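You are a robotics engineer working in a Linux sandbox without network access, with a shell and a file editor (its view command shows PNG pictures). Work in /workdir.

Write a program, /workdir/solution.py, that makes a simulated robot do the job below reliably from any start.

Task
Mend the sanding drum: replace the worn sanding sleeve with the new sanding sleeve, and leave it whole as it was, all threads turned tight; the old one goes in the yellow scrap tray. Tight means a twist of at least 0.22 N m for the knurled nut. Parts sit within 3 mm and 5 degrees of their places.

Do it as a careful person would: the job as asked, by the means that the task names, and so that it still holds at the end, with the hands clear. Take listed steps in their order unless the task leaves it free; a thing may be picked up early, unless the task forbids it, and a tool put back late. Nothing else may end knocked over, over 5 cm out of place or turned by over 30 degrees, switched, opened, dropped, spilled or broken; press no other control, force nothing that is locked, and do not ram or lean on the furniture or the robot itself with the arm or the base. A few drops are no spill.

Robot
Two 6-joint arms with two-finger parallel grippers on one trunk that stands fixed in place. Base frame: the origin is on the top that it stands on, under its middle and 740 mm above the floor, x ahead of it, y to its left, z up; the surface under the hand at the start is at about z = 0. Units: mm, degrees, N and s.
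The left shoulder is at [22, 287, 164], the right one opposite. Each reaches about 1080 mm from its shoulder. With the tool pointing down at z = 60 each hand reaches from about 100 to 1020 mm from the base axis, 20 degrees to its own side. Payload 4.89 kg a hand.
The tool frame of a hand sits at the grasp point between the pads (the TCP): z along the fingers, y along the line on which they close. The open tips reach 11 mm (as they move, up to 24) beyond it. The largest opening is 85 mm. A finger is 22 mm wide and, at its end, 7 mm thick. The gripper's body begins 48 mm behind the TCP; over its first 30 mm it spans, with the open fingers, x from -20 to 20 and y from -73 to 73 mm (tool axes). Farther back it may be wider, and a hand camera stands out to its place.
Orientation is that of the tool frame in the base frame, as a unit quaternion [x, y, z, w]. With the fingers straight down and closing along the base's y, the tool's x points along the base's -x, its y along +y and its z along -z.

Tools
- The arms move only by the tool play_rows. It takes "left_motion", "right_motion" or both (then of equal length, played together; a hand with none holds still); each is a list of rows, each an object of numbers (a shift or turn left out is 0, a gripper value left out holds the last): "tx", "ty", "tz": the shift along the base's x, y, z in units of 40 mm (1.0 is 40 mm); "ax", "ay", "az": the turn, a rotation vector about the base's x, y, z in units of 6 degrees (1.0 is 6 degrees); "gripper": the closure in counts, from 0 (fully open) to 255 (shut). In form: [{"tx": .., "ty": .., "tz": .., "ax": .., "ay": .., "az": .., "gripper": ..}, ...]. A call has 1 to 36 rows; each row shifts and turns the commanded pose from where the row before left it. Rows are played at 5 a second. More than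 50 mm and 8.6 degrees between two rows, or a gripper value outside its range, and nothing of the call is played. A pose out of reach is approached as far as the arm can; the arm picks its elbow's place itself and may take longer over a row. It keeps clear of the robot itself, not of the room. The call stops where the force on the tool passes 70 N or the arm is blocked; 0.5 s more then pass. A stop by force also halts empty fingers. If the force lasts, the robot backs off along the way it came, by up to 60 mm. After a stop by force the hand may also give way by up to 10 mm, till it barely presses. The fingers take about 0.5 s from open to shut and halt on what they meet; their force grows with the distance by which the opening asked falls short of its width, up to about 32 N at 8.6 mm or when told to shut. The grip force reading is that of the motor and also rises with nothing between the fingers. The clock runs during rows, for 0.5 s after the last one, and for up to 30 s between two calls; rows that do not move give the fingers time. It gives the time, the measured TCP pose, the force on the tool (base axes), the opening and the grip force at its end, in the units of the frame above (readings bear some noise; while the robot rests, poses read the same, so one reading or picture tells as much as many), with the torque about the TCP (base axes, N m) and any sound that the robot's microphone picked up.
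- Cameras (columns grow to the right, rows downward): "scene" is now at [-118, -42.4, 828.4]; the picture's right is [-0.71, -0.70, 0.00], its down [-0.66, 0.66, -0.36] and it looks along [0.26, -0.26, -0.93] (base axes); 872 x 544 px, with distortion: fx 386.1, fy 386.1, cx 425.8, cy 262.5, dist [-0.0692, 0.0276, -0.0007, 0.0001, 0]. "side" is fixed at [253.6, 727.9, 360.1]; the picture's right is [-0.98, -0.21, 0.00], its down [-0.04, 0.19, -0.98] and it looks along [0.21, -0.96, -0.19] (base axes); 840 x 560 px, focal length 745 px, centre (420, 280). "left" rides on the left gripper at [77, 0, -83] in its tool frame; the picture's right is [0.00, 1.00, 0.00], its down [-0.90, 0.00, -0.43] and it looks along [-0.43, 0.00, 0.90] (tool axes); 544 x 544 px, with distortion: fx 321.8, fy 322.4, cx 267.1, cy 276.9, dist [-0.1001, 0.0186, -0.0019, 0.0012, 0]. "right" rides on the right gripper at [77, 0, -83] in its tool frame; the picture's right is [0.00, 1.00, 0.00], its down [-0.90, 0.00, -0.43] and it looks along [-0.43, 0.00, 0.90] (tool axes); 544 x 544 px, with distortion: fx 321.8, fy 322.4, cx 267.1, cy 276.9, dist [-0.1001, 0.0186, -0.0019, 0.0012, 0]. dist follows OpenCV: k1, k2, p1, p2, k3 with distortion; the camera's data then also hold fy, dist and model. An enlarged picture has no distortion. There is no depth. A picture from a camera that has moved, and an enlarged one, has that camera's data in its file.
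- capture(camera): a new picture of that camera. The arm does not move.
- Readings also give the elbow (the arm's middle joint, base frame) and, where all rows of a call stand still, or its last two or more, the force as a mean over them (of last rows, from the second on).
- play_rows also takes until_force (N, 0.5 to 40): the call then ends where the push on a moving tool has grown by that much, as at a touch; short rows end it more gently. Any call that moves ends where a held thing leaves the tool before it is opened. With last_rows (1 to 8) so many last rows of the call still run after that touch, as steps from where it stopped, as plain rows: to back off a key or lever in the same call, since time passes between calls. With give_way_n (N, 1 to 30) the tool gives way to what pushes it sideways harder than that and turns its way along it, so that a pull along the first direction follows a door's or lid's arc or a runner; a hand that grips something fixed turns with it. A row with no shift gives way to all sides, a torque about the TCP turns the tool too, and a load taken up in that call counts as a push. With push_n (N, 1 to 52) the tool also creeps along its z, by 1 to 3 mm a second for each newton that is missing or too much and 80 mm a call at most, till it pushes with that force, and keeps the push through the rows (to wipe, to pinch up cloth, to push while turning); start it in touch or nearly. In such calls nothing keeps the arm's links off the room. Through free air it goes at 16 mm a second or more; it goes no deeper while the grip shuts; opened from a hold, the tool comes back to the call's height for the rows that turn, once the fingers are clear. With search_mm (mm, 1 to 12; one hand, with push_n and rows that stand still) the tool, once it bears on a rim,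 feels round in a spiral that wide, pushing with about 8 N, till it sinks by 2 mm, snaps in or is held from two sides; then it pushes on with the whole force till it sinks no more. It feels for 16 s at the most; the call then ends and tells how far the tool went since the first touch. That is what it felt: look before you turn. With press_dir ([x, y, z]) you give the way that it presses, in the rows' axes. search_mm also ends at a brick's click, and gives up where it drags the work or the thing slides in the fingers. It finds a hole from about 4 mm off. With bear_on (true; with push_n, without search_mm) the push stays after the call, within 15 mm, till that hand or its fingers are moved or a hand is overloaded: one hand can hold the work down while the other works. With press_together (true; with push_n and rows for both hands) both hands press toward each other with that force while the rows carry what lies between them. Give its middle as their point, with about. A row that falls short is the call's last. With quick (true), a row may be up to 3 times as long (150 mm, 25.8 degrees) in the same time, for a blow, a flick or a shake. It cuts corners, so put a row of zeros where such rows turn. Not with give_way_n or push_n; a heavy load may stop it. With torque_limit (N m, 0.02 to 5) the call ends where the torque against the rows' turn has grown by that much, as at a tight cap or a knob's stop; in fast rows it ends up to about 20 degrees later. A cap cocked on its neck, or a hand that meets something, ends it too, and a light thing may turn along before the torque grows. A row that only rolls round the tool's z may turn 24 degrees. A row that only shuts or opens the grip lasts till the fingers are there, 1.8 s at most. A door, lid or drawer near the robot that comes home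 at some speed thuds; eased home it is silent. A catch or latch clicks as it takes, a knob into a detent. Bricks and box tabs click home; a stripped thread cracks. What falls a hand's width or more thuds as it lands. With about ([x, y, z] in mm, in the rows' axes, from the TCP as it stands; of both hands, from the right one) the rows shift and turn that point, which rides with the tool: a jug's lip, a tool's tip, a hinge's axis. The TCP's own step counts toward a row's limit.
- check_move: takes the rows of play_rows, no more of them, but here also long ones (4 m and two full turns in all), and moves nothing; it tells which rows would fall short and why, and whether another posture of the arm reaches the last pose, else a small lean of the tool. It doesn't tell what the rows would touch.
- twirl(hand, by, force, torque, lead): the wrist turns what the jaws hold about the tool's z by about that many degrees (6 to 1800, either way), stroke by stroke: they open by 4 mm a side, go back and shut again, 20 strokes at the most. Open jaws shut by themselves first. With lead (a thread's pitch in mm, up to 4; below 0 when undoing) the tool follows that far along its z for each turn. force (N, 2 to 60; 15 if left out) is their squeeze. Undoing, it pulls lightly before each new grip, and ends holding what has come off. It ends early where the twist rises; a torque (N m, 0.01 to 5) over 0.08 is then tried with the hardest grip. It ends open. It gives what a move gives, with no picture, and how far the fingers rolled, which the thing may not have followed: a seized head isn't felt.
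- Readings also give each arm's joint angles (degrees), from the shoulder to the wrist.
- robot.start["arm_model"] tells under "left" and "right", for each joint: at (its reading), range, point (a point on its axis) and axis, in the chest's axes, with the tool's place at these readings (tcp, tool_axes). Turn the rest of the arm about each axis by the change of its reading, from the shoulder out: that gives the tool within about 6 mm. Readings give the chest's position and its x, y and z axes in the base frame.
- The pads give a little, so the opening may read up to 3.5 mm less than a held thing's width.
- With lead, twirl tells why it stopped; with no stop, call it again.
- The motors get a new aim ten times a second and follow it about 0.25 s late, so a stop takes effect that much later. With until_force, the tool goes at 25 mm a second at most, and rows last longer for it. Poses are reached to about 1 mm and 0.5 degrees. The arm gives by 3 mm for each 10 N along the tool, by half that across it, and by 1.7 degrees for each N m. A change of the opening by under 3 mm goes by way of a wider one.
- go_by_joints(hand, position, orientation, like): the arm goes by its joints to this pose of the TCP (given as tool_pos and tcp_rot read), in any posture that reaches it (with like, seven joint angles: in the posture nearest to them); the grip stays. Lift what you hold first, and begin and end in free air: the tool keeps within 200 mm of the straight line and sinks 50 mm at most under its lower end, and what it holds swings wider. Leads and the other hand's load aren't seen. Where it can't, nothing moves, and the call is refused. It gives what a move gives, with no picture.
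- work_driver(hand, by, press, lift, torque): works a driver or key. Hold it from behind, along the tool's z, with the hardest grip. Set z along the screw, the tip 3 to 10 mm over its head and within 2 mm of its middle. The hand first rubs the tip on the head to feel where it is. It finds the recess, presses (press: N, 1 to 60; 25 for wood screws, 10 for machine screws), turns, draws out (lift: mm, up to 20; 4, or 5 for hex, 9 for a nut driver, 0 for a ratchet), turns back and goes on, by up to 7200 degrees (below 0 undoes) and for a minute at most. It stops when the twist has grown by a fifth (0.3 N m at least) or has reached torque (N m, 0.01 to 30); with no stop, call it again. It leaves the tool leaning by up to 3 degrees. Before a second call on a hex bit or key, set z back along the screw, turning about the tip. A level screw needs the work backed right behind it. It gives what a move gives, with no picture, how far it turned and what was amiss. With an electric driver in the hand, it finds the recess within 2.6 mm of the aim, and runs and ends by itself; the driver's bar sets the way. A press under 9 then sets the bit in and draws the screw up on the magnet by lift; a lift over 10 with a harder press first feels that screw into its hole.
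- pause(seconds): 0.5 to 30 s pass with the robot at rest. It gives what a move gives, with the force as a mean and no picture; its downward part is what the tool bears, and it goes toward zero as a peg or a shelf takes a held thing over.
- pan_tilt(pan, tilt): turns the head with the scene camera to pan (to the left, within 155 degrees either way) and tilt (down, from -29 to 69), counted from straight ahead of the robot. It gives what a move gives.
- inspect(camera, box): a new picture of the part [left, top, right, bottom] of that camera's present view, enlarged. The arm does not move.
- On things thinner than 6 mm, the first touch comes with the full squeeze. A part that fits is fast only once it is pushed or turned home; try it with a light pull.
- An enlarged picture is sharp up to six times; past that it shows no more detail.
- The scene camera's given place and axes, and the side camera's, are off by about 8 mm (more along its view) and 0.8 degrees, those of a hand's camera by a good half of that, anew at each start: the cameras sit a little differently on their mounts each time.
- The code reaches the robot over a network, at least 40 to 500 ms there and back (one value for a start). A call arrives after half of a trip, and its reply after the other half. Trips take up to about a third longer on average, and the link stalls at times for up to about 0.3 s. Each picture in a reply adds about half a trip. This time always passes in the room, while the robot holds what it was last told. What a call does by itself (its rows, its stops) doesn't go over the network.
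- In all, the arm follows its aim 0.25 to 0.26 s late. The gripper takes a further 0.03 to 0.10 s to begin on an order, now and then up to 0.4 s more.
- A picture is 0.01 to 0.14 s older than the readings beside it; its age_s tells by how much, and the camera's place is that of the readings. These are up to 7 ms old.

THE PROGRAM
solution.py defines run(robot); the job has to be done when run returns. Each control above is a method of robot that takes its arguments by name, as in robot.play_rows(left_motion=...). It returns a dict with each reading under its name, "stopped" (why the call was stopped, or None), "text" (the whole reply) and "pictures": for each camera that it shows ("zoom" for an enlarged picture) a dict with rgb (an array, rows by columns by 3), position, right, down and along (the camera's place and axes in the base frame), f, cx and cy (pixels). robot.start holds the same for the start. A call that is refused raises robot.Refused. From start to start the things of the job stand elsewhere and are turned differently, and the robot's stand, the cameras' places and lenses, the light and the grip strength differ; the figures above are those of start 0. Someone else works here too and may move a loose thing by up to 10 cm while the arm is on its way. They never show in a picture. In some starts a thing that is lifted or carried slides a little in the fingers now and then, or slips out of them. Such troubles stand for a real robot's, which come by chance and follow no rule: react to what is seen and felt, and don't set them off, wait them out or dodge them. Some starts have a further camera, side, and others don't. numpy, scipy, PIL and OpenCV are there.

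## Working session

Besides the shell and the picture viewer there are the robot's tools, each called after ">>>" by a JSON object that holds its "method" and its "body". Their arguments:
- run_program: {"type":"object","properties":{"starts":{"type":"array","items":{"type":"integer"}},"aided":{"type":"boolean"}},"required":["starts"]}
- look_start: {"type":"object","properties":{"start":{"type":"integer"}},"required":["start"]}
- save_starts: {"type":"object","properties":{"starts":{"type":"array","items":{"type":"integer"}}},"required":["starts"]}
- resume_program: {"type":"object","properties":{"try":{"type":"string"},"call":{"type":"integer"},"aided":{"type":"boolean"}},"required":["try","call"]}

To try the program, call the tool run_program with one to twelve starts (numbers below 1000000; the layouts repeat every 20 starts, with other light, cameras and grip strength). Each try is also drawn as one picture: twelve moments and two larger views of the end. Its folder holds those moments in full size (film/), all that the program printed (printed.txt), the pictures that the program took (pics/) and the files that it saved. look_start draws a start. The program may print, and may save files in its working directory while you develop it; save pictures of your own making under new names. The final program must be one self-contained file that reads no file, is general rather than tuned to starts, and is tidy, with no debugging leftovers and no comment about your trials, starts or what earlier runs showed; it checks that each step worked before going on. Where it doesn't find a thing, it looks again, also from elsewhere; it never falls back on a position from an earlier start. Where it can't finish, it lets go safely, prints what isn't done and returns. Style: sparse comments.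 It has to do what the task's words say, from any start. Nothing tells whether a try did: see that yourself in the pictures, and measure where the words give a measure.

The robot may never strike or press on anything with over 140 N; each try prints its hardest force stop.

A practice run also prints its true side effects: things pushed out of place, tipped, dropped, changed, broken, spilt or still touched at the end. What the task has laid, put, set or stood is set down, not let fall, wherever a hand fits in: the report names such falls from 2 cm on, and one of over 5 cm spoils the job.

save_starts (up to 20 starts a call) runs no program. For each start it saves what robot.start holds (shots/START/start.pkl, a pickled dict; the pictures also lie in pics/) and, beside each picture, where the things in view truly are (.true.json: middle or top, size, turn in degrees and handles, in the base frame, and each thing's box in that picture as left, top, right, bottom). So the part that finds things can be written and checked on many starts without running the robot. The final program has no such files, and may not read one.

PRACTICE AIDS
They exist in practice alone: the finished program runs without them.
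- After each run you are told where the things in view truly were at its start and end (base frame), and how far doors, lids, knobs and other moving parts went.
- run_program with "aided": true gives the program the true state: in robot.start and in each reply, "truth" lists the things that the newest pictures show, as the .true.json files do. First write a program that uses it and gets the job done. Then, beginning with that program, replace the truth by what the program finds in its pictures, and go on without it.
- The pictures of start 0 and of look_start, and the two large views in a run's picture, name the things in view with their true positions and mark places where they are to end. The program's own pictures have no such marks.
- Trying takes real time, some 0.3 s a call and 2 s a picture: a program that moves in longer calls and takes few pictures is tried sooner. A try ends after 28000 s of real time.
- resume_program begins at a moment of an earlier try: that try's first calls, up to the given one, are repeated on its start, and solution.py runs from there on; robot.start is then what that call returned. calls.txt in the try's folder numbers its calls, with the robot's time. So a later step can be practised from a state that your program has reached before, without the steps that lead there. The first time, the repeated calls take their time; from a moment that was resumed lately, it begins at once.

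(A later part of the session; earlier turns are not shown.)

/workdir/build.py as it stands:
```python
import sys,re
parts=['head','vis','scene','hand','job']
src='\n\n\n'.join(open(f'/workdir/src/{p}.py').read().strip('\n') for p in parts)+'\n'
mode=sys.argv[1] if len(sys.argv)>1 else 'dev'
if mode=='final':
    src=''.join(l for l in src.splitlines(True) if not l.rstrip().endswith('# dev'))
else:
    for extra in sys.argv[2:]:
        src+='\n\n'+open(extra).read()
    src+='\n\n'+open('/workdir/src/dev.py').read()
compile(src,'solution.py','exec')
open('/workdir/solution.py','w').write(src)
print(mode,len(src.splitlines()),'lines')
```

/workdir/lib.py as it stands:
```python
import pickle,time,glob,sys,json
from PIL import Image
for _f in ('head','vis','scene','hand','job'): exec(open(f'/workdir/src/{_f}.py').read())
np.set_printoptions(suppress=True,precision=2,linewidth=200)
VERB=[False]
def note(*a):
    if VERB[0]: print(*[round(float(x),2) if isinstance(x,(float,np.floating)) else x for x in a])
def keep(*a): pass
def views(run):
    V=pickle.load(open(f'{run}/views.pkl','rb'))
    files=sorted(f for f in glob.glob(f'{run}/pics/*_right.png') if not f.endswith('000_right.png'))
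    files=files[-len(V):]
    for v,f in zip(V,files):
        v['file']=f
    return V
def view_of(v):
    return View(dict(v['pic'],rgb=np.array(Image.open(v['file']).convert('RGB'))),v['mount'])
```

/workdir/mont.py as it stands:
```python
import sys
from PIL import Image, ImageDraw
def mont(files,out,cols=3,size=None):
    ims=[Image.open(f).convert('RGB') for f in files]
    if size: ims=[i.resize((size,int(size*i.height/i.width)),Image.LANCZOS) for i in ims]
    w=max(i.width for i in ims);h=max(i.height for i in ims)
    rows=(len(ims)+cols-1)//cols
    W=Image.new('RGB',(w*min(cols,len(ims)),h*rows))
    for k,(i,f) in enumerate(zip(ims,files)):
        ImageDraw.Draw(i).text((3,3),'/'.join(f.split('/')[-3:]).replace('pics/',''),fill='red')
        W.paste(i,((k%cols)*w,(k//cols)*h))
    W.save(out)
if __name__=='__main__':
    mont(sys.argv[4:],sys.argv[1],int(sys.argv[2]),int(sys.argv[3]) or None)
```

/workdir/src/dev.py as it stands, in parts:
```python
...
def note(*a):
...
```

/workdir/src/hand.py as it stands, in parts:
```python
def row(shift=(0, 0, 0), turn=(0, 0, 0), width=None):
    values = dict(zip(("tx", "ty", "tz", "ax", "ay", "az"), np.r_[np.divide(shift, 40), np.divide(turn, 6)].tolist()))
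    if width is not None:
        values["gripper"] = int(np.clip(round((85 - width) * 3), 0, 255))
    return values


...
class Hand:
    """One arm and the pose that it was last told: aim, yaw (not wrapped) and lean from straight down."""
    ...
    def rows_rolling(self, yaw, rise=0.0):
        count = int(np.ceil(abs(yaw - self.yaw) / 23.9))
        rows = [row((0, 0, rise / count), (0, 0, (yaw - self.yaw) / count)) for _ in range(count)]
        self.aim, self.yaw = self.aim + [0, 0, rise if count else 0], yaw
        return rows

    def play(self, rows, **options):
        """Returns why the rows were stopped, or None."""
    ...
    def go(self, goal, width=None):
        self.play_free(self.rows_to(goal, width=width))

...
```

```bash
cd /workdir; grep -B8 -A22 -m1 "TROUBLE" runs/016_start28/log.txt | cut -c1-330; echo ======; grep -B6 -A14 "TROUBLE" runs/016_start29/log.txt | cut -c1-330
```

```text
  #42 play_ right_m=1 t=104.2 p=200.1 32.2 149.9 e=-0.0 -0.1 -138.5 F=0.4 -0.6 -0.4 Mz=0.04 w=33.0 ff=33.9  
  #43 play_ right_m=17 t=110.0 p=200.0 32.1 150.3 e=-0.1 -0.1 -108.6 F=0.4 -0.3 0.0 Mz=0.02 w=33.0 ff=33.4  
  #44 play_ right_m=16 t=114.1 p=199.5 32.3 153.8 e=0.1 -0.1 -138.4 F=0.9 -0.6 -1.0 Mz=0.0 w=33.0 ff=33.1  
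lag 1.00
  #45 play_ right_m=4 until_f=8 t=115.8 p=199.5 32.3 162.6 e=0.1 -0.1 -138.5 F=0.0 -0.1 -1.3 Mz=-0.01 w=33.0 ff=33.4  
  #46 play_ right_m=3 until_f=8 t=117.2 p=200.2 32.4 170.6 e=0.1 -0.1 -138.5 F=-0.4 0.5 -0.4 Mz=0.02 w=33.0 ff=33.3  
PIC 10 new=[188,-118,25]/101/0 pressure=[200,32,97]/-90/0 guide=[200,32,107]/-90/0 knurled=[200,32,150]/57/0 worn=[200,32,67]/-90/0 yellow=[220,-268,15]/-90/0
  #48 play_ right_m=20 t=120.3 p=271.1 150.4 171.7 e=0.1 -0.1 143.3 F=-0.9 0.3 -0.2 Mz=0.02 w=0.0 ff=27.0 stopped in row 9 (right hand): the held thing left the tool; the commanded pose is now the measured one [heard: thud]
TROUBLE take_off the part slipped out of the fingers
  #49 play_ right_m=2 t=121.6 p=271.0 150.4 171.7 e=0.1 -0.1 143.1 F=0.1 0.9 -0.7 Mz=-0.03 w=0.0 ff=26.6  
  #50 play_ right_m=1 t=122.8 p=271.0 150.4 171.7 e=0.1 -0.1 143.1 F=0.6 -0.3 0.0 Mz=-0.01 w=15.9 ff=0.0  
  #51 play_ right_m=3 t=124.3 p=270.9 150.4 172.4 e=0.1 -0.1 143.1 F=1.0 -0.3 0.6 Mz=0.0 w=15.9 ff=0.0  
  #52 play_ right_m=14 t=127.9 p=200.3 32.3 193.8 e=0.0 -0.2 -0.1 F=0.8 -0.4 0.0 Mz=-0.01 w=85.1 ff=0.1  
PIC 11 new=[188,-118,25]/101/0 pressure=[200,32,97]/-90/0 guide=[200,32,107]/-90/0 knurled=[335,173,13]/29/30 worn=[200,32,67]/-90/0 yellow=[220,-268,15]/-90/0
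drum? knurled nut over seat 0.25 0.18
  #54 play_ right_m=8 t=131.3 p=228.8 34.3 329.7 e=0.0 -0.2 -0.1 F=0.4 -0.5 -0.2 Mz=0.0 w=85.1 ff=0.1  
PIC 12 new=[188,-118,25]/101/0 pressure=[200,32,97]/-90/0 guide=[200,32,107]/-90/0 knurled=[335,173,13]/29/30 worn=[200,32,67]/-90/0 yellow=[220,-268,15]/-90/0
bench? knurled nut [384.28 -8.08] 0.72 False
bench? knurled nut [331.31 176.04] 0.61 True
   hsv 47.10 0.47 1.76
  #56 play_ right_m=13 t=135.5 p=332.7 177.3 79.6 e=0.0 -0.1 -0.1 F=-0.8 -1.2 0.4 Mz=-0.01 w=85.1 ff=0.0  
PIC 13 new=[188,-118,25]/101/0 pressure=[200,32,97]/-90/0 guide=[200,32,107]/-90/0 knurled=[335,173,13]/29/30 worn=[200,32,67]/-90/0
bench? knurled nut [331.82 174.96] 0.49 True
   hsv 43.89 0.56 1.43
  #58 play_ right_m=3 t=137.5 p=332.9 176.3 79.8 e=0.0 -0.2 -0.1 F=-0.6 0.3 0.2 Mz=-0.01 w=51.9 ff=0.1  
  #59 play_ right_m=14 until_f=6 t=141.1 p=332.8 175.3 28.8 e=0.0 -0.1 -0.1 F=0.5 -0.1 -0.2 Mz=-0.01 w=51.9 ff=0.1  
  #60 play_ right_m=2 t=142.3 p=332.0 175.0 26.5 e=0.0 -0.1 -0.1 F=-0.7 -1.1 -0.1 Mz=-0.02 w=51.9 ff=0.1  
PIC 14 new=[188,-118,25]/101/0 pressure=[200,32,97]/-90/0 guide=[200,32,107]/-90/0 knurled=[335,173,13]/29/30 worn=[200,32,67]/-90/0
between knurled nut [[[-2.42 -1.86] 0.32]]
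  #62 play_ right_m=1 t=144.6 p=332.1 174.9 26.8 e=0.0 -0.1 -0.2 F=-0.6 0.4 0.6 Mz=0.01 w=35.8 ff=34.1  
  #63 play_ right_m=8 t=148.2 p=331.8 175.2 27.3 e=-0.0 -0.3 -111.8 F=0.1 0.1 0.1 Mz=0.01 w=34.0 ff=33.8  
======
  #79 play_ right_m=2 t=161.8 p=349.9 31.5 114.1 e=-0.1 -0.1 0.2 F=-0.3 -0.7 -0.3 Mz=-0.03 w=71.3 ff=0.0  
  #80 play_ right_m=2 t=162.8 p=349.3 33.1 113.9 e=-0.1 0.0 0.2 F=-0.8 -0.3 0.3 Mz=-0.04 w=71.3 ff=0.1  
PIC 19 new=[378,153,25]/62/0 pressure=[350,32,97]/-90/0 guide=[419,-99,6]/-90/0 knurled=[219,70,9]/-145/0 worn=[350,32,67]/-90/0 yellow=[259,-161,15]/-108/0
between pressure plate [[[-0.49 -0.14] 0.37]]
  #82 play_ right_m=1 t=164.6 p=349.6 32.5 114.0 e=-0.3 0.2 0.1 F=-1.9 -5.7 1.7 Mz=0.0 w=52.8 ff=38.6  
  #83 play_ right_m=15 until_f=8 t=168.4 p=350.2 32.9 165.6 e=0.0 0.1 0.1 F=1.1 -0.4 -1.2 Mz=-0.01 w=0.3 ff=23.1 stopped in row 15 (right hand): the held thing left the tool; the commanded pose is now the measured one 
TROUBLE take_off the part slipped out of the fingers
  #84 play_ right_m=2 t=169.5 p=350.2 32.9 165.6 e=0.0 0.1 0.1 F=0.2 -0.4 0.2 Mz=0.03 w=0.3 ff=22.9  
  #85 play_ right_m=1 t=170.5 p=350.2 32.9 165.6 e=0.0 0.1 0.1 F=-0.5 0.0 -0.4 Mz=0.01 w=16.0 ff=0.1  
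  #86 play_ right_m=3 t=171.7 p=349.4 32.9 171.9 e=0.0 0.1 0.1 F=0.0 -0.3 1.0 Mz=0.0 w=16.0 ff=0.0  
  #87 play_ right_m=3 t=173.0 p=348.6 32.1 161.2 e=-0.1 0.2 0.1 F=0.0 0.2 0.7 Mz=0.0 w=85.2 ff=0.1  
PIC 20 new=[378,153,25]/62/0 pressure=[350,32,97]/-92/0 guide=[419,-99,6]/-90/0 knurled=[219,70,9]/-145/0 worn=[350,32,67]/-90/0 yellow=[259,-161,15]/-108/0
drum? pressure plate over seat 1.00 0.49
   hsv 60.60 0.04 1.19
  #89 play_ right_m=3 t=175.7 p=348.6 32.2 161.2 e=-0.1 0.2 0.1 F=0.1 -0.1 -0.5 Mz=-0.01 w=71.1 ff=0.1  
  #90 play_ right_m=13 until_f=6 t=179.0 p=350.4 32.0 114.9 e=-0.1 0.2 0.1 F=-0.3 -0.5 0.7 Mz=-0.01 w=71.1 ff=0.0  
  #91 play_ right_m=2 t=180.0 p=350.4 31.8 113.8 e=-0.1 0.2 0.1 F=0.1 -0.1 0.1 Mz=0.01 w=71.1 ff=0.1  
PIC 21 new=[378,153,25]/62/0 pressure=[350,32,97]/-92/0 guide=[419,-99,6]/-90/0 knurled=[219,70,9]/-145/0 worn=[350,32,67]/-90/0 yellow=[259,-161,15]/-108/0
between pressure plate [[[-0.28 -0.54] 0.36]]
  #93 play_ right_m=1 t=181.8 p=350.4 31.7 113.7 e=-0.1 0.2 0.1 F=0.0 1.0 -0.3 Mz=-0.05 w=52.8 ff=38.8  
  #94 play_ right_m=14 until_f=8 t=185.2 p=350.7 32.8 166.2 e=-0.1 0.2 0.1 F=-0.1 0.5 -0.9 Mz=0.0 w=52.8 ff=38.5  
--
  #189 play_ right_m=14 until_f=6 t=369.1 p=218.9 70.6 28.7 e=0.1 0.0 -0.1 F=-0.6 0.2 -0.3 Mz=-0.02 w=52.5 ff=0.0  
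  #190 play_ right_m=2 t=370.2 p=219.5 69.6 26.9 e=0.1 0.0 -0.1 F=-0.4 -0.2 1.1 Mz=0.02 w=52.5 ff=0.0  
PIC 46 new=[350,32,67]/45/0 pressure=[350,32,97]/-97/0 guide=[350,32,107]/-90/0 knurled=[219,70,9]/-145/0 worn=[261,-161,29]/-97/0 yellow=[259,-161,15]/-108/0
between knurled nut [[[-0.03 0.00] 0.66]]
  #192 play_ right_m=1 t=371.9 p=219.5 69.6 27.0 e=0.1 0.0 -0.1 F=-0.2 0.1 0.6 Mz=0.0 w=33.3 ff=38.4  
  #193 play_ right_m=13 t=374.0 p=252.7 59.7 172.2 e=0.1 -0.1 -0.1 F=-0.8 -0.2 -0.3 Mz=-0.01 w=0.0 ff=31.1 stopped in row 8 (right hand): the held thing left the tool; the commanded pose is now the measured one 
TROUBLE put_on the part slipped out of the fingers
  #194 play_ right_m=2 t=375.1 p=252.2 59.6 172.3 e=0.1 -0.1 -0.1 F=-0.1 -0.1 0.1 Mz=-0.02 w=0.0 ff=31.8  
  #195 play_ right_m=1 t=376.2 p=252.2 59.6 172.3 e=0.1 -0.1 -0.1 F=-0.5 -0.3 0.3 Mz=0.01 w=15.9 ff=0.0  
  #196 play_ right_m=3 t=377.5 p=251.3 59.0 172.2 e=0.1 -0.1 -0.1 F=-0.9 -0.7 -1.3 Mz=-0.01 w=15.9 ff=0.1  
  #197 play_ right_m=8 t=379.8 p=217.2 70.8 79.4 e=0.1 0.0 -0.1 F=0.0 -0.5 -0.1 Mz=-0.02 w=85.2 ff=0.0  
PIC 47 new=[350,32,67]/45/0 pressure=[350,32,97]/-97/0 guide=[350,32,107]/-90/0 knurled=[219,42,9]/-123/0 worn=[261,-161,29]/-97/0 yellow=[259,-161,15]/-108/0
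bench? knurled nut [208.54 45.95] 0.27 True
   hsv 41.94 0.57 0.66
  #199 play_ right_m=11 t=382.9 p=206.9 45.0 81.2 e=0.1 0.0 -0.1 F=0.6 0.3 0.4 Mz=-0.01 w=85.2 ff=0.0  
PIC 48 new=[350,32,67]/45/0 pressure=[350,32,97]/-97/0 guide=[350,32,107]/-90/0 knurled=[219,42,9]/-123/0 worn=[261,-161,29]/-97/0 yellow=[259,-161,15]/-108/0
bench? knurled nut [219.55 42.14] 0.82 True
   hsv 44.82 0.55 1.91
  #201 play_ right_m=3 t=384.5 p=218.2 41.1 80.6 e=0.1 0.0 -0.1 F=0.0 0.2 -0.6 Mz=0.0 w=85.2 ff=0.0  
PIC 49 new=[350,32,67]/45/0 pressure=[350,32,97]/-97/0 guide=[350,32,107]/-90/0 knurled=[219,42,9]/-123/0 worn=[261,-161,29]/-97/0 yellow=[259,-161,15]/-108/0
bench? knurled nut [219.73 41.74] 0.78 True
```

```bash
cd /workdir; grep -A60 -m1 "#62 play" runs/016_start28/log.txt | cut -c1-200 | grep -v "^ *hsv" | head -50; python3 - <<'E'
from lib import *
V=views('runs/016_start28')
for i,v in enumerate(V):
    L=[t for t in v['truth'] or [] if t['name']=='leaflet']
    print(i,v['call'],L and (L[0]['centre'],L[0]['yaw']),end='; ')
V=views('runs/016_start25'); print(V[33]['file'],V[34]['file'])
V2=views('runs/016_start28'); print(V2[13]['file'])
import os
os.system(f"python3 mont.py v/a.png 2 700 {V[33]['file']} {V2[13]['file']}")
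E
```

```text
  #62 play_ right_m=1 t=144.6 p=332.1 174.9 26.8 e=0.0 -0.1 -0.2 F=-0.6 0.4 0.6 Mz=0.01 w=35.8 ff=34.1  
  #63 play_ right_m=8 t=148.2 p=331.8 175.2 27.3 e=-0.0 -0.3 -111.8 F=0.1 0.1 0.1 Mz=0.01 w=34.0 ff=33.8  
  #64 play_ right_m=16 t=152.2 p=331.4 175.1 31.3 e=0.0 -0.3 -141.5 F=0.2 -0.2 -0.9 Mz=0.0 w=34.0 ff=33.3  
lag 0.13
  #65 play_ right_m=4 until_f=8 t=153.9 p=331.7 175.1 40.4 e=0.0 -0.3 -141.5 F=0.1 0.3 -1.1 Mz=0.04 w=34.0 ff=33.8  
  #66 play_ right_m=34 until_f=8 t=161.5 p=331.2 175.0 173.1 e=0.0 -0.3 -141.5 F=0.4 0.4 -1.3 Mz=-0.01 w=34.0 ff=33.6  
PIC 15 new=[188,-118,25]/101/0 pressure=[200,32,97]/-90/0 guide=[200,32,107]/-90/0 knurled=[328,172,155]/-17/1 worn=[200,32,67]/-90/0
  #68 play_ right_m=22 t=167.3 p=270.5 149.6 87.6 e=-0.1 -0.2 0.1 F=0.4 -0.1 -0.1 Mz=0.02 w=34.0 ff=33.7  
  #69 play_ right_m=18 until_f=3 t=171.7 p=270.2 150.3 27.0 e=-0.2 -0.1 0.1 F=0.0 -0.1 0.1 Mz=-0.01 w=34.0 ff=33.5 stopped in row 18 (right hand): the force on the tool changed by as much as was asked
PIC 16 new=[188,-118,25]/101/0 pressure=[200,32,97]/-90/0 guide=[200,32,107]/-90/0 knurled=[274,150,9]/124/1 worn=[200,32,67]/-90/0 yellow=[220,-268,15]/-90/0
  #71 play_ right_m=1 t=173.4 p=270.3 150.3 26.9 e=-0.2 -0.1 0.1 F=0.2 0.5 -0.2 Mz=-0.01 w=50.2 ff=0.0  
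  #72 play_ right_m=4 t=175.1 p=271.6 150.7 77.2 e=-0.2 -0.1 0.1 F=0.1 -0.3 -0.2 Mz=0.01 w=50.2 ff=0.1  
  #73 play_ right_m=3 t=176.9 p=271.6 150.7 77.1 e=-0.2 -0.1 0.1 F=0.7 -0.1 -0.1 Mz=0.0 w=85.2 ff=0.1  
PIC 17 new=[188,-118,25]/101/0 pressure=[200,32,97]/-90/0 guide=[200,32,107]/-90/0 knurled=[274,151,9]/124/0 worn=[200,32,67]/-90/0 yellow=[220,-268,15]/-90/0
bench? knurled nut [274.57 150.65] 0.80 True
STEP take off the guide disc
  #75 play_ right_m=13 t=180.9 p=200.2 32.8 174.3 e=-0.2 -0.1 0.1 F=0.4 -0.2 -0.6 Mz=0.04 w=85.2 ff=0.0  
PIC 18 new=[188,-118,25]/101/0 pressure=[200,32,97]/-90/0 guide=[200,32,107]/-90/0 knurled=[274,151,9]/124/0 worn=[200,32,67]/-90/0 yellow=[220,-268,15]/-90/0
drum? guide disc over seat 2.50 0.51
  #77 play_ right_m=3 t=184.2 p=200.2 32.8 174.3 e=-0.2 -0.1 0.1 F=-1.1 0.7 -0.2 Mz=0.02 w=71.8 ff=0.0  
  #78 play_ right_m=13 until_f=6 t=187.6 p=200.2 32.7 126.8 e=-0.2 -0.1 0.1 F=1.3 0.0 0.1 Mz=-0.01 w=71.8 ff=0.0  
  #79 play_ right_m=2 t=188.8 p=199.4 32.4 125.5 e=-0.2 -0.1 0.1 F=-0.6 0.1 0.6 Mz=-0.01 w=71.8 ff=0.1  
PIC 19 new=[188,-118,25]/101/0 pressure=[200,32,97]/-90/0 guide=[200,32,107]/-90/0 knurled=[274,151,9]/124/0 worn=[200,32,67]/-90/0 yellow=[220,-268,15]/-90/0
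between guide disc [[[-1.98 -0.19] 0.47]]
  #81 play_ right_m=1 t=191.2 p=199.4 32.3 125.6 e=-0.2 -0.1 0.1 F=-0.1 0.1 -0.2 Mz=0.0 w=54.0 ff=33.5  
  #82 play_ right_m=11 until_f=8 t=194.2 p=200.1 32.4 165.9 e=-0.2 -0.1 0.1 F=0.5 0.3 -0.6 Mz=-0.02 w=54.0 ff=34.1  
PIC 20 new=[188,-118,25]/101/0 pressure=[200,32,97]/-90/0 guide=[201,33,147]/-90/0 knurled=[274,151,9]/124/0 worn=[200,32,67]/-90/0 yellow=[220,-268,15]/-90/0
  #84 play_ right_m=12 t=198.1 p=259.7 -90.1 82.6 e=0.0 0.0 0.1 F=0.3 0.1 0.0 Mz=-0.02 w=54.0 ff=33.5  
  #85 play_ right_m=18 until_f=3 t=202.3 p=259.9 -89.3 24.5 e=-0.1 0.0 0.1 F=0.2 0.5 0.6 Mz=-0.04 w=54.0 ff=33.6 stopped in row 17 (right hand): the force on the tool changed by as much as was asked; 
PIC 21 new=[188,-118,25]/101/0 pressure=[200,32,97]/-90/0 guide=[260,-89,6]/-90/0 knurled=[274,151,9]/124/0 worn=[200,32,67]/-90/0 yellow=[220,-268,15]/-90/0
  #87 play_ right_m=1 t=204.0 p=259.9 -89.3 24.4 e=-0.1 0.0 0.1 F=-0.1 -0.8 -1.1 Mz=0.0 w=69.9 ff=0.0  
  #88 play_ right_m=4 t=205.7 p=260.2 -89.4 75.5 e=-0.1 0.0 0.1 F=0.3 -0.6 0.2 Mz=0.04 w=69.9 ff=0.0  
  #89 play_ right_m=13 t=209.4 p=260.6 -88.0 71.6 e=0.1 0.1 44.9 F=-0.2 -0.2 -0.3 Mz=-0.02 w=84.9 ff=0.0  
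PIC 22 new=[188,-118,25]/101/0 pressure=[200,32,97]/-90/0 guide=[260,-89,6]/-90/0 knurled=[274,151,9]/124/0 worn=[200,32,67]/-90/0 yellow=[220,-268,15]/-90/0
bench? guide disc [260.36 -88.88] 0.82 True
STEP take off the pressure plate
  #91 play_ right_m=14 t=213.6 p=200.5 31.4 162.4 e=0.2 0.0 -0.2 F=-0.3 0.7 0.4 Mz=0.04 w=84.9 ff=0.1  
PIC 23 new=[188,-118,25]/101/0 pressure=[200,32,97]/-90/0 guide=[260,-89,6]/-90/0 knurled=[274,151,9]/124/0 worn=[200,32,67]/-90/0 yellow=[220,-268,15]/-90/0
drum? pressure plate over seat 1.75 0.49
  #93 play_ right_m=3 t=217.2 p=200.5 31.3 162.4 e=0.2 -0.1 -0.2 F=0.4 0.0 0.0 Mz=-0.02 w=70.5 ff=0.1  
  #94 play_ right_m=13 until_f=6 t=220.6 p=200.0 31.4 113.2 e=0.2 -0.1 -0.2 F=-0.2 0.4 0.6 Mz=0.0 w=70.5 ff=0.0  
  #95 play_ right_m=2 t=221.8 p=200.5 32.3 114.6 e=0.2 -0.1 -0.2 F=-1.1 0.5 0.2 Mz=0.03 w=70.5 ff=0.1  
  #96 play_ right_m=2 t=223.1 p=200.5 32.3 114.7 e=0.2 -0.1 -0.2 F=0.5 -0.3 -0.4 Mz=-0.01 w=70.5 ff=0.1  
  #97 play_ right_m=2 t=224.3 p=199.6 31.9 113.6 e=0.2 -0.1 -0.2 F=-0.3 0.6 -0.1 Mz=-0.01 w=70.5 ff=0.0  
PIC 24 new=[188,-118,25]/101/0 pressure=[200,32,97]/-90/0 guide=[260,-89,6]/-90/0 knurled=[274,151,9]/124/0 worn=[200,32,67]/-90/0 yellow=[220,-268,15]/-90/0
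between pressure plate [[[-0.34 0.06] 0.37]]
  #99 play_ right_m=1 t=226.7 p=198.8 32.4 114.0 e=0.3 -0.1 -0.2 F=-0.3 -0.9 2.0 Mz=-0.01 w=52.8 ff=33.6  
  #100 play_ right_m=15 until_f=8 t=230.6 p=198.8 32.2 164.8 e=0.2 0.0 -0.2 F=-0.5 0.3 -1.0 Mz=0.01 w=52.8 ff=33.5  
PIC 25 rubber=[200,32,67]/-90/0 new=[188,-118,25]/101/0 pressure=[200,32,147]/-90/0 guide=[260,-89,6]/-90/0 knurled=[274,151,9]/124/0 worn=[200,32,67]/-90/0 yellow=[220,-268,15]/-90/0
TROUBLE take_off there is no room for the pressure plate
0 3 ([437.0, 140.0, 133.0], -96.0); 1 5 ([437.0, 140.0, 133.0], -96.0); 2 7 ([437.0, 140.0, 133.0], -96.0); 3 9 ([437.0, 140.0, 133.0], -96.0); 4 11 ([437.0, 140.0, 133.0], -96.0); 5 13 ([437.0, 140.0, 133.0], -96.0); 6 15 ([437.0, 140.0, 133.0], -96.0); 7 17 ([437.0, 140.0, 133.0], -96.0); 8 19 ([437.0, 140.0, 133.0], -96.0); 9 23 ([437.0, 140.0, 133.0], -96.0); 10 47 ([437.0, 140.0, 133.0], -96.0); 11 53 ([439.0, 140.0, 133.0], -96.0); 12 55 ([439.0, 140.0, 133.0], -96.0); 13 57 ([439.0, 140.0, 133.0], -96.0); 14 61 ([439.0, 140.0, 133.0], -96.0); 15 67 ([458.0, 129.0, 133.0], -92.0); 16 70 ([458.0, 129.0, 133.0], -92.0); 17 74 ([458.0, 129.0, 133.0], -92.0); 18 76 ([458.0, 129.0, 133.0], -92.0); 19 80 ([458.0, 129.0, 133.0], -92.0); 20 83 ([458.0, 129.0, 133.0], -92.0); 21 86 ([458.0, 129.0, 133.0], -92.0); 22 90 ([458.0, 129.0, 133.0], -92.0); 23 92 ([458.0, 129.0, 133.0], -92.0); 24 98 ([458.0, 129.0, 133.0], -92.0); 25 101 ([458.0, 129.0, 133.0], -92.0); runs/016_start25/pics/185_right.png runs/016_start25/pics/187_right.png
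runs/016_start28/pics/073_right.png
```

View /workdir/v/a.png

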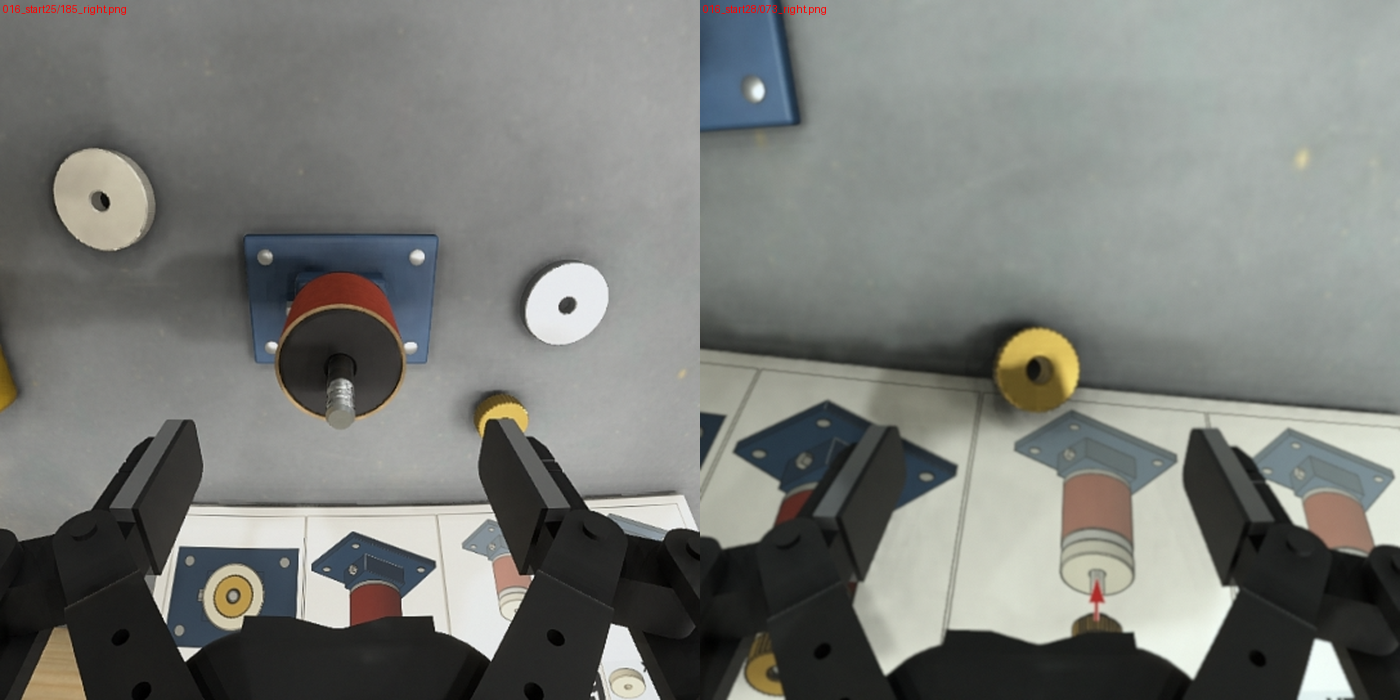

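```bash
cd /workdir; cp -r src src_right_backup; cat > exp.py <<'E'
def run(robot):
    for pan, tilt in ((0, -10), (70, 10), (140, 20), (-70, -5)):
        robot.pan_tilt(pan=pan, tilt=tilt)
        robot.capture(camera="scene")
E
python3 build.py dev exp.py
```

```text
dev 901 lines
```

>>> {"method": "run_program", "body": {"starts": [8,15], "aided": true}}

```text
start 8: the program crashed; ended at 0 s after 1 calls; force stops 0; side effects: none; picture: runs/017_start8/film.png
truly, at the start (base frame, mm): new sanding sleeve middle [188.0, -118.0, 25.0], turned 101.0 degrees; pressure plate middle [200.0, 32.0, 97.0], turned -90.0 degrees; guide disc middle [200.0, 32.0, 107.0], turned -90.0 degrees; knurled nut middle [200.0, 32.0, 122.0], turned -90.0 degrees; worn sanding sleeve middle [200.0, 32.0, 67.0], turned -90.0 degrees; drum scrap top [220.0, -268.0, 4.0], turned -90.0 degrees; leaflet middle [437.0, 140.0, 133.0], turned -96.0 degrees
truly, at the end (base frame, mm): new sanding sleeve middle [188.0, -118.0, 25.0], turned 101.0 degrees; pressure plate middle [200.0, 32.0, 97.0], turned -90.0 degrees; guide disc middle [200.0, 32.0, 107.0], turned -90.0 degrees; knurled nut middle [200.0, 32.0, 122.0], turned -90.0 degrees; worn sanding sleeve middle [200.0, 32.0, 67.0], turned -90.0 degrees; drum scrap top [220.0, -268.0, 4.0], turned -90.0 degrees; leaflet middle [437.0, 140.0, 133.0], turned -96.0 degrees
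t 0 calls 0
Traceback (most recent call last):
  File "solution.py", line 897, in run
    _run(_Proxy(robot))
    ~~~~^^^^^^^^^^^^^^^
  File "solution.py", line 815, in run
    robot.pan_tilt(pan=pan, tilt=tilt)
    ~~~~~~~~~~~~~~^^^^^^^^^^^^^^^^^^^^
  File "solution.py", line 861, in call
    r = getattr(self._r, name)(**k)
Refused: no such method

start 15: the program crashed; ended at 0 s after 1 calls; force stops 0; side effects: none; picture: runs/017_start15/film.png
truly, at the start (base frame, mm): new sanding sleeve middle [232.0, -151.0, 25.0], turned -51.0 degrees; pressure plate middle [350.0, 82.0, 97.0], turned -90.0 degrees; guide disc middle [350.0, 82.0, 107.0], turned -90.0 degrees; knurled nut middle [350.0, 82.0, 122.0], turned -90.0 degrees; worn sanding sleeve middle [350.0, 82.0, 67.0], turned -90.0 degrees; drum scrap top [370.0, -218.0, 4.0], turned -90.0 degrees; leaflet middle [548.0, 146.0, 133.0], turned -93.0 degrees
truly, at the end (base frame, mm): new sanding sleeve middle [232.0, -151.0, 25.0], turned -51.0 degrees; pressure plate middle [350.0, 82.0, 97.0], turned -90.0 degrees; guide disc middle [350.0, 82.0, 107.0], turned -90.0 degrees; knurled nut middle [350.0, 82.0, 122.0], turned -90.0 degrees; worn sanding sleeve middle [350.0, 82.0, 67.0], turned -90.0 degrees; drum scrap top [370.0, -218.0, 4.0], turned -90.0 degrees; leaflet middle [548.0, 146.0, 133.0], turned -93.0 degrees
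t 0 calls 0
Traceback (most recent call last):
  File "solution.py", line 897, in run
    _run(_Proxy(robot))
    ~~~~^^^^^^^^^^^^^^^
  File "solution.py", line 815, in run
    robot.pan_tilt(pan=pan, tilt=tilt)
    ~~~~~~~~~~~~~~^^^^^^^^^^^^^^^^^^^^
  File "solution.py", line 861, in call
    r = getattr(self._r, name)(**k)
Refused: no such method
```

```bash
cd /workdir; cat > exp.py <<'E'
def run(robot):
    R, L = Hand(robot, "right"), Hand(robot, "left")
    R.go([430, -287, 500])
    L.go([*L.aim[:2], 420]); L.go([430, 287, 420])
    R.play([row((0, 0, 10), (0, -7.5, 0))] * 12 + [row()])
    robot.capture(camera="right")
    note(R.reply["text"])
    L.play(L.rows_rolling(90))
    L.play([row((0, 10, 12), (7.5, 0, 0))] * 10 + [row()])
    robot.capture(camera="left")
    note(L.reply["text"])
E
python3 build.py dev exp.py
```

```text
dev 908 lines
```

>>> {"method": "run_program", "body": {"starts": [8,15], "aided": true}}

```text
start 8: the program ran to its end; ended at 14 s after 8 calls; force stops 0; side effects: none; picture: runs/018_start8/film.png
truly, at the start (base frame, mm): new sanding sleeve middle [188.0, -118.0, 25.0], turned 101.0 degrees; pressure plate middle [200.0, 32.0, 97.0], turned -90.0 degrees; guide disc middle [200.0, 32.0, 107.0], turned -90.0 degrees; knurled nut middle [200.0, 32.0, 122.0], turned -90.0 degrees; worn sanding sleeve middle [200.0, 32.0, 67.0], turned -90.0 degrees; drum scrap top [220.0, -268.0, 4.0], turned -90.0 degrees; leaflet middle [437.0, 140.0, 133.0], turned -96.0 degrees
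truly, at the end (base frame, mm): new sanding sleeve middle [188.0, -118.0, 25.0], turned 101.0 degrees; pressure plate middle [200.0, 32.0, 97.0], turned -90.0 degrees; guide disc middle [200.0, 32.0, 107.0], turned -90.0 degrees; knurled nut middle [200.0, 32.0, 122.0], turned -90.0 degrees; worn sanding sleeve middle [200.0, 32.0, 67.0], turned -90.0 degrees; drum scrap top [220.0, -268.0, 4.0], turned -90.0 degrees
solution.py:820: UserWarning: Gimbal lock detected. Setting third angle to zero since it is not possible to uniquely determine all angles.
  L.play(L.rows_rolling(90))
solution.py:821: UserWarning: Gimbal lock detected. Setting third angle to zero since it is not possible to uniquely determine all angles.
  L.play([row((0, 10, 12), (7.5, 0, 0))] * 10 + [row()])
t 13.3 calls 8

start 15: the program ran to its end; ended at 15 s after 8 calls; force stops 0; side effects: none; picture: runs/018_start15/film.png
truly, at the start (base frame, mm): new sanding sleeve middle [232.0, -151.0, 25.0], turned -51.0 degrees; pressure plate middle [350.0, 82.0, 97.0], turned -90.0 degrees; guide disc middle [350.0, 82.0, 107.0], turned -90.0 degrees; knurled nut middle [350.0, 82.0, 122.0], turned -90.0 degrees; worn sanding sleeve middle [350.0, 82.0, 67.0], turned -90.0 degrees; drum scrap top [370.0, -218.0, 4.0], turned -90.0 degrees; leaflet middle [548.0, 146.0, 133.0], turned -93.0 degrees
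truly, at the end (base frame, mm): new sanding sleeve middle [232.0, -151.0, 25.0], turned -51.0 degrees; pressure plate middle [350.0, 82.0, 97.0], turned -90.0 degrees; guide disc middle [350.0, 82.0, 107.0], turned -90.0 degrees; knurled nut middle [350.0, 82.0, 122.0], turned -90.0 degrees; worn sanding sleeve middle [350.0, 82.0, 67.0], turned -90.0 degrees; drum scrap top [370.0, -218.0, 4.0], turned -90.0 degrees
t 14.5 calls 8
```

```bash
cd /workdir; ls runs/018_start8/pics; python3 mont.py v/a.png 3 520 $(for s in 8 15; do ls runs/018_start$s/pics/*_right.png | tail -1;  ls runs/018_start$s/pics/*_left.png | tail -1; ls runs/018_start$s/film/11*; done); grep -E "joint|elbow|tool_pos" runs/018_start8/log.txt
```

```text
000_left.json
000_left.png
000_right.json
000_right.png
000_scene.json
000_scene.png
000_side.json
000_side.png
006_right.json
006_right.png
010_left.json
010_left.png
left_tool_pos: [429.9, 289.1, 419.4]
left_joint angles: [-0.5, -15.5, 0.0, 92.5, 77.1, 90.0, -0.5]
left_elbow: [-53.5, 410.5, 571.0]
right_tool_pos: [428.7, -287.3, 619.8]
right_joint angles: [-0.5, -38.7, 0.0, 125.2, 176.5, 89.5, 0.0]
right_elbow: [-207.5, -409.0, 497.6]
right joints allow a turn about the tool's z of: [170.0, -170.0]
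left_tool_pos: [431.4, 388.5, 541.3]
left_joint angles: [18.5, -1.3, 0.0, 77.8, 26.8, 156.4, 142.4]
left_elbow: [49.8, 416.0, 589.4]
right_tool_pos: [428.8, -287.3, 619.7]
right_joint angles: [-0.5, -38.7, 0.0, 125.2, 176.5, 89.5, 0.0]
right_elbow: [-207.5, -409.0, 497.6]
left joints allow a turn about the tool's z of: [30.0, -30.0]
```

View /workdir/v/a.png

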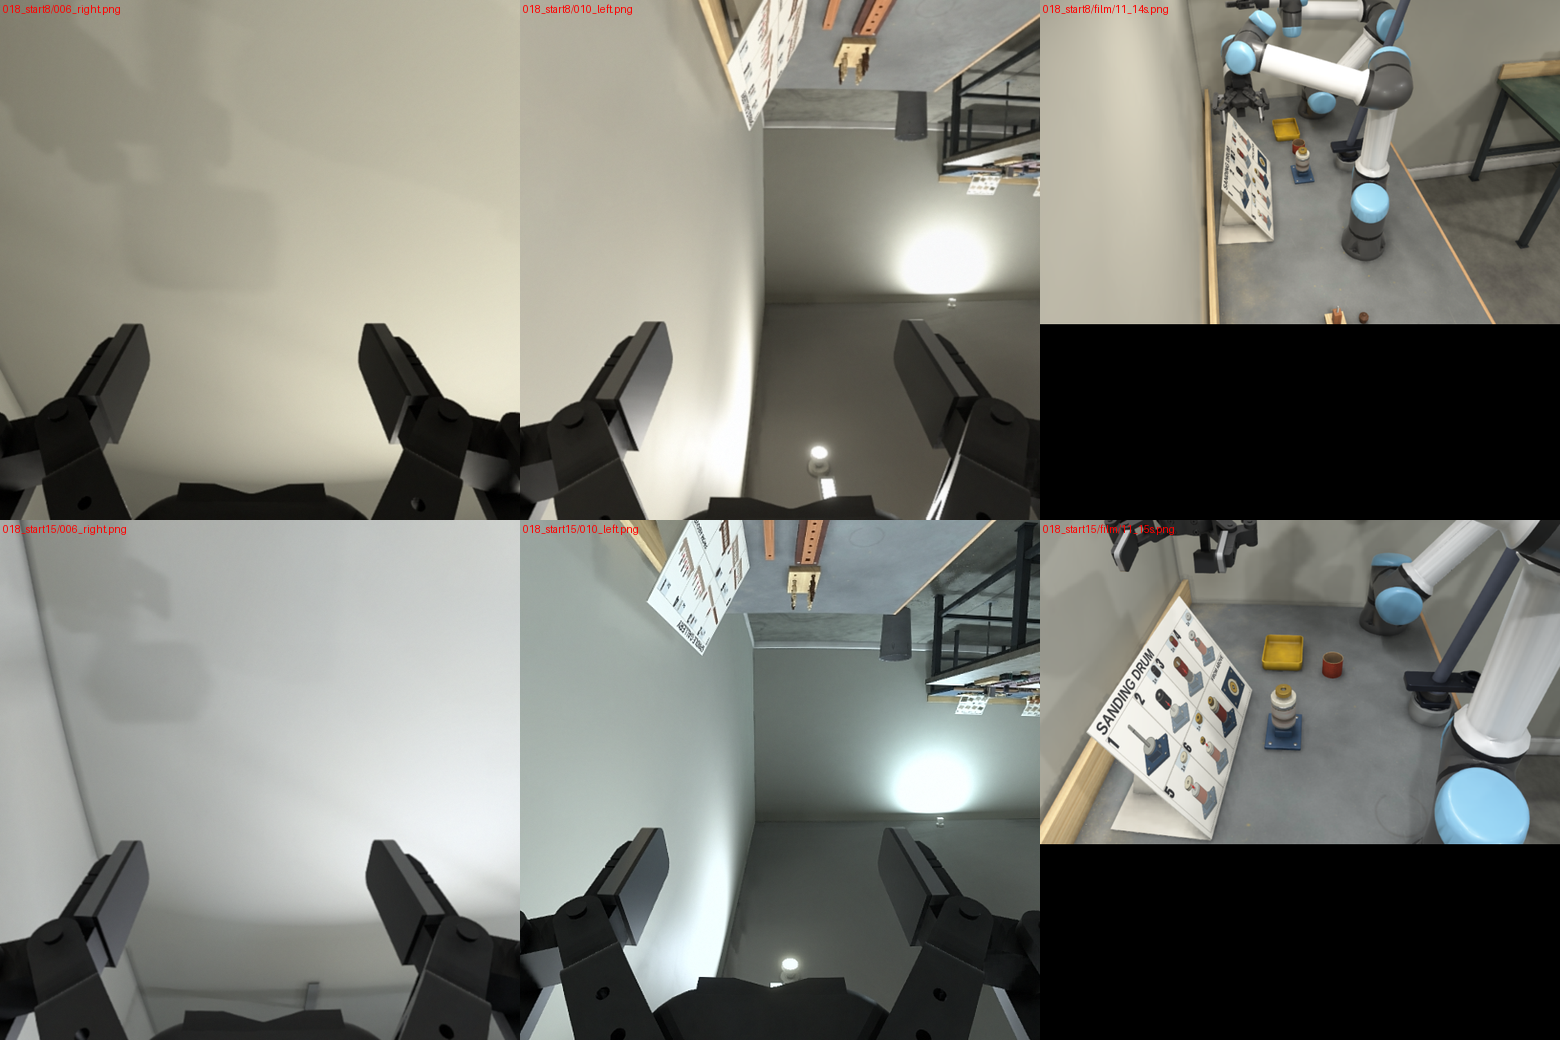

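```bash
cd /workdir; cat > exp.py <<'E'
def run(robot):
    R, L = Hand(robot, "right"), Hand(robot, "left")
    R.go([430, -287, 520])
    R.play([row((5, 0, 32), (0, -7, 0))] * 12 + [row()])
    note(R.reply["right_tool_pos"], R.reply["right_elbow"], R.reply["right_joint angles"])
    L.go([*L.aim[:2], 420]); L.go([310, 0, 400]); L.go([260, 0, 260])
    why = {}
    for yaw, z in ((0, 25), (-90, 25), (80, 25), (-180, 25), (0, 400)):
        note("yaw", yaw, "z", z)
        for x in (520, 440, 360, 280, 200, 160, 120):
            out = []
            for y in range(300, -451, -50):
                t = robot.check_move(left_motion=[row((0, 0, 0), (0, 0, yaw / 2))] * 2 + [row((x - 260, y, 0)), row((0, 0, z - 260))])["text"]
                import re
                k = re.sub(r"[-\d.]+", "#", t)[:130]
                out.append("." if "every row is in reach" in t else str(why.setdefault(k, len(why))))
            note(x, *out)
    for k, v in why.items(): note(v, k)
E
python3 build.py dev exp.py
```

```text
dev 915 lines
```

>>> {"method": "run_program", "body": {"starts": [15], "aided": true}}

```text
start 15: the program ran to its end; ended at 144 s after 565 calls; force stops 0; side effects: none; picture: runs/019_start15/film.png
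truly, at the start (base frame, mm): new sanding sleeve middle [232.0, -151.0, 25.0], turned -51.0 degrees; pressure plate middle [350.0, 82.0, 97.0], turned -90.0 degrees; guide disc middle [350.0, 82.0, 107.0], turned -90.0 degrees; knurled nut middle [350.0, 82.0, 122.0], turned -90.0 degrees; worn sanding sleeve middle [350.0, 82.0, 67.0], turned -90.0 degrees; drum scrap top [370.0, -218.0, 4.0], turned -90.0 degrees; leaflet middle [548.0, 146.0, 133.0], turned -93.0 degrees
truly, at the end (base frame, mm): new sanding sleeve middle [232.0, -151.0, 25.0], turned -51.0 degrees; pressure plate middle [350.0, 82.0, 97.0], turned -90.0 degrees; guide disc middle [350.0, 82.0, 107.0], turned -90.0 degrees; knurled nut middle [350.0, 82.0, 122.0], turned -90.0 degrees; worn sanding sleeve middle [350.0, 82.0, 67.0], turned -90.0 degrees; drum scrap top [370.0, -218.0, 4.0], turned -90.0 degrees; yellow scrap tray middle [370.0, -218.0, 15.0], turned -90.0 degrees; leaflet middle [548.0, 146.0, 133.0], turned -93.0 degrees
t 12.5 calls 565
```

```bash
cd /workdir; grep -v "^  #" runs/019_start15/log.txt
```

```text
[488.50 -286.90 901.90] [-58.50 -414.40 570.00] [-0.30 -16.30 0.00 65.30 132.70 89.70 -0.30]
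yaw 0 z 25
520 . . . . . . . . . . . . . 0 1 1
440 . . . . . . . . . . . . . . 0 1
360 . . . . . . . . . . . . . . 2 0
280 . . . . . . . . . . . . . . . 0
200 3 3 . . . . . . . . 4 5 5 5 5 1
160 3 3 3 . . . . . . . 5 5 5 5 5 1
120 3 3 3 . . . . . . 4 6 6 6 6 5 1
yaw -90 z 25
520 . . . . . . . . . . . . . 0 1 1
440 . . . . . . . . . . . . . 2 0 1
360 . . . . . . . . . . . . . . 2 0
280 . . . . . . . . . . . . . . . 0
200 3 3 . . . . . . . . . 5 5 5 5 1
160 3 7 3 . . . . . . . 4 6 6 5 5 1
120 8 3 3 . . . . . . . 5 6 6 6 6 6
yaw 80 z 25
520 . . . . . . . . . . . . . 0 1 1
440 . . . . . . . . . . . . . . 0 1
360 . . . . . . . . . . . . . . 2 0
280 . . . . . . . . . . . . . . . 0
200 3 3 . . . . . . . . . 4 5 5 5 1
160 3 7 3 . . . . . . 5 5 5 6 5 5 1
120 9 3 3 . . . . . . 5 5 6 6 6 6 6
yaw -180 z 25
520 0 . . . . . . . . . . . . 0 1 1
440 0 . . . . . . . . . . . . 2 0 1
360 0 . . . . . . . . . . . . . 2 0
280 0 . . . . . . . . . . . . . . 0
200 1 3 . . . . . . . . . 4 4 . . 0
160 1 7 3 . . . . . . . 5 5 5 5 5 1
120 1 3 3 . . . . . . 4 6 6 6 6 5 1
yaw 0 z 400
520 . . . . . . . . . . . 10 10 1 1 1
440 . . . . . . . . . . . . 10 10 1 1
360 . . . . . . . . . . . . 10 10 1 1
280 . . . . . . . . . . . . . 10 10 1
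200 . . . . . . . . . . . . . 10 10 1
160 . . . . . . . . . . . . . . 10 1
120 . . . . . . . . . . 4 6 11 6 10 1
0 left hand would fall short: row #, # (row #: joint # at its end (# is at the shoulder); short by # mm and # degrees; another postu
1 left hand would fall short: row #, # (row #: joint # at its end (# is at the shoulder); short by # mm and # degrees; no clear post
2 left hand would fall short: row # (row #: joint # at its end (# is at the shoulder); short by # mm and # degrees; another posture 
3 left hand would fall short: row # (row #: the arm would meet the robot's body; short by # mm and # degrees; no clear posture reach
4 left hand would fall short: row # (row #: the arm would meet the other arm; short by # mm and # degrees; another posture of the ar
5 left hand would fall short: row # (row #: the arm would meet the other arm; short by # mm and # degrees; no clear posture reaches 
6 left hand would fall short: row #, # (row #: the arm would meet the other arm; short by # mm and # degrees; no clear posture reach
7 left hand would fall short: row # (row #: the arm would meet the robot's body; short by # mm and # degrees; another posture of the
8 left hand would fall short: row #, # (row #: the arm would meet the robot's body; short by # mm and # degrees; no clear posture re
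9 left hand would fall short: row #, # (row #: the arm can't take that pose from this posture; short by # mm and # degrees; no clear
10 left hand would fall short: row # (row #: joint # at its end (# is at the shoulder); short by # mm and # degrees; no clear posture
11 left hand would fall short: row #, # (row #: the arm would meet the other arm; short by # mm and # degrees; another posture of the
```

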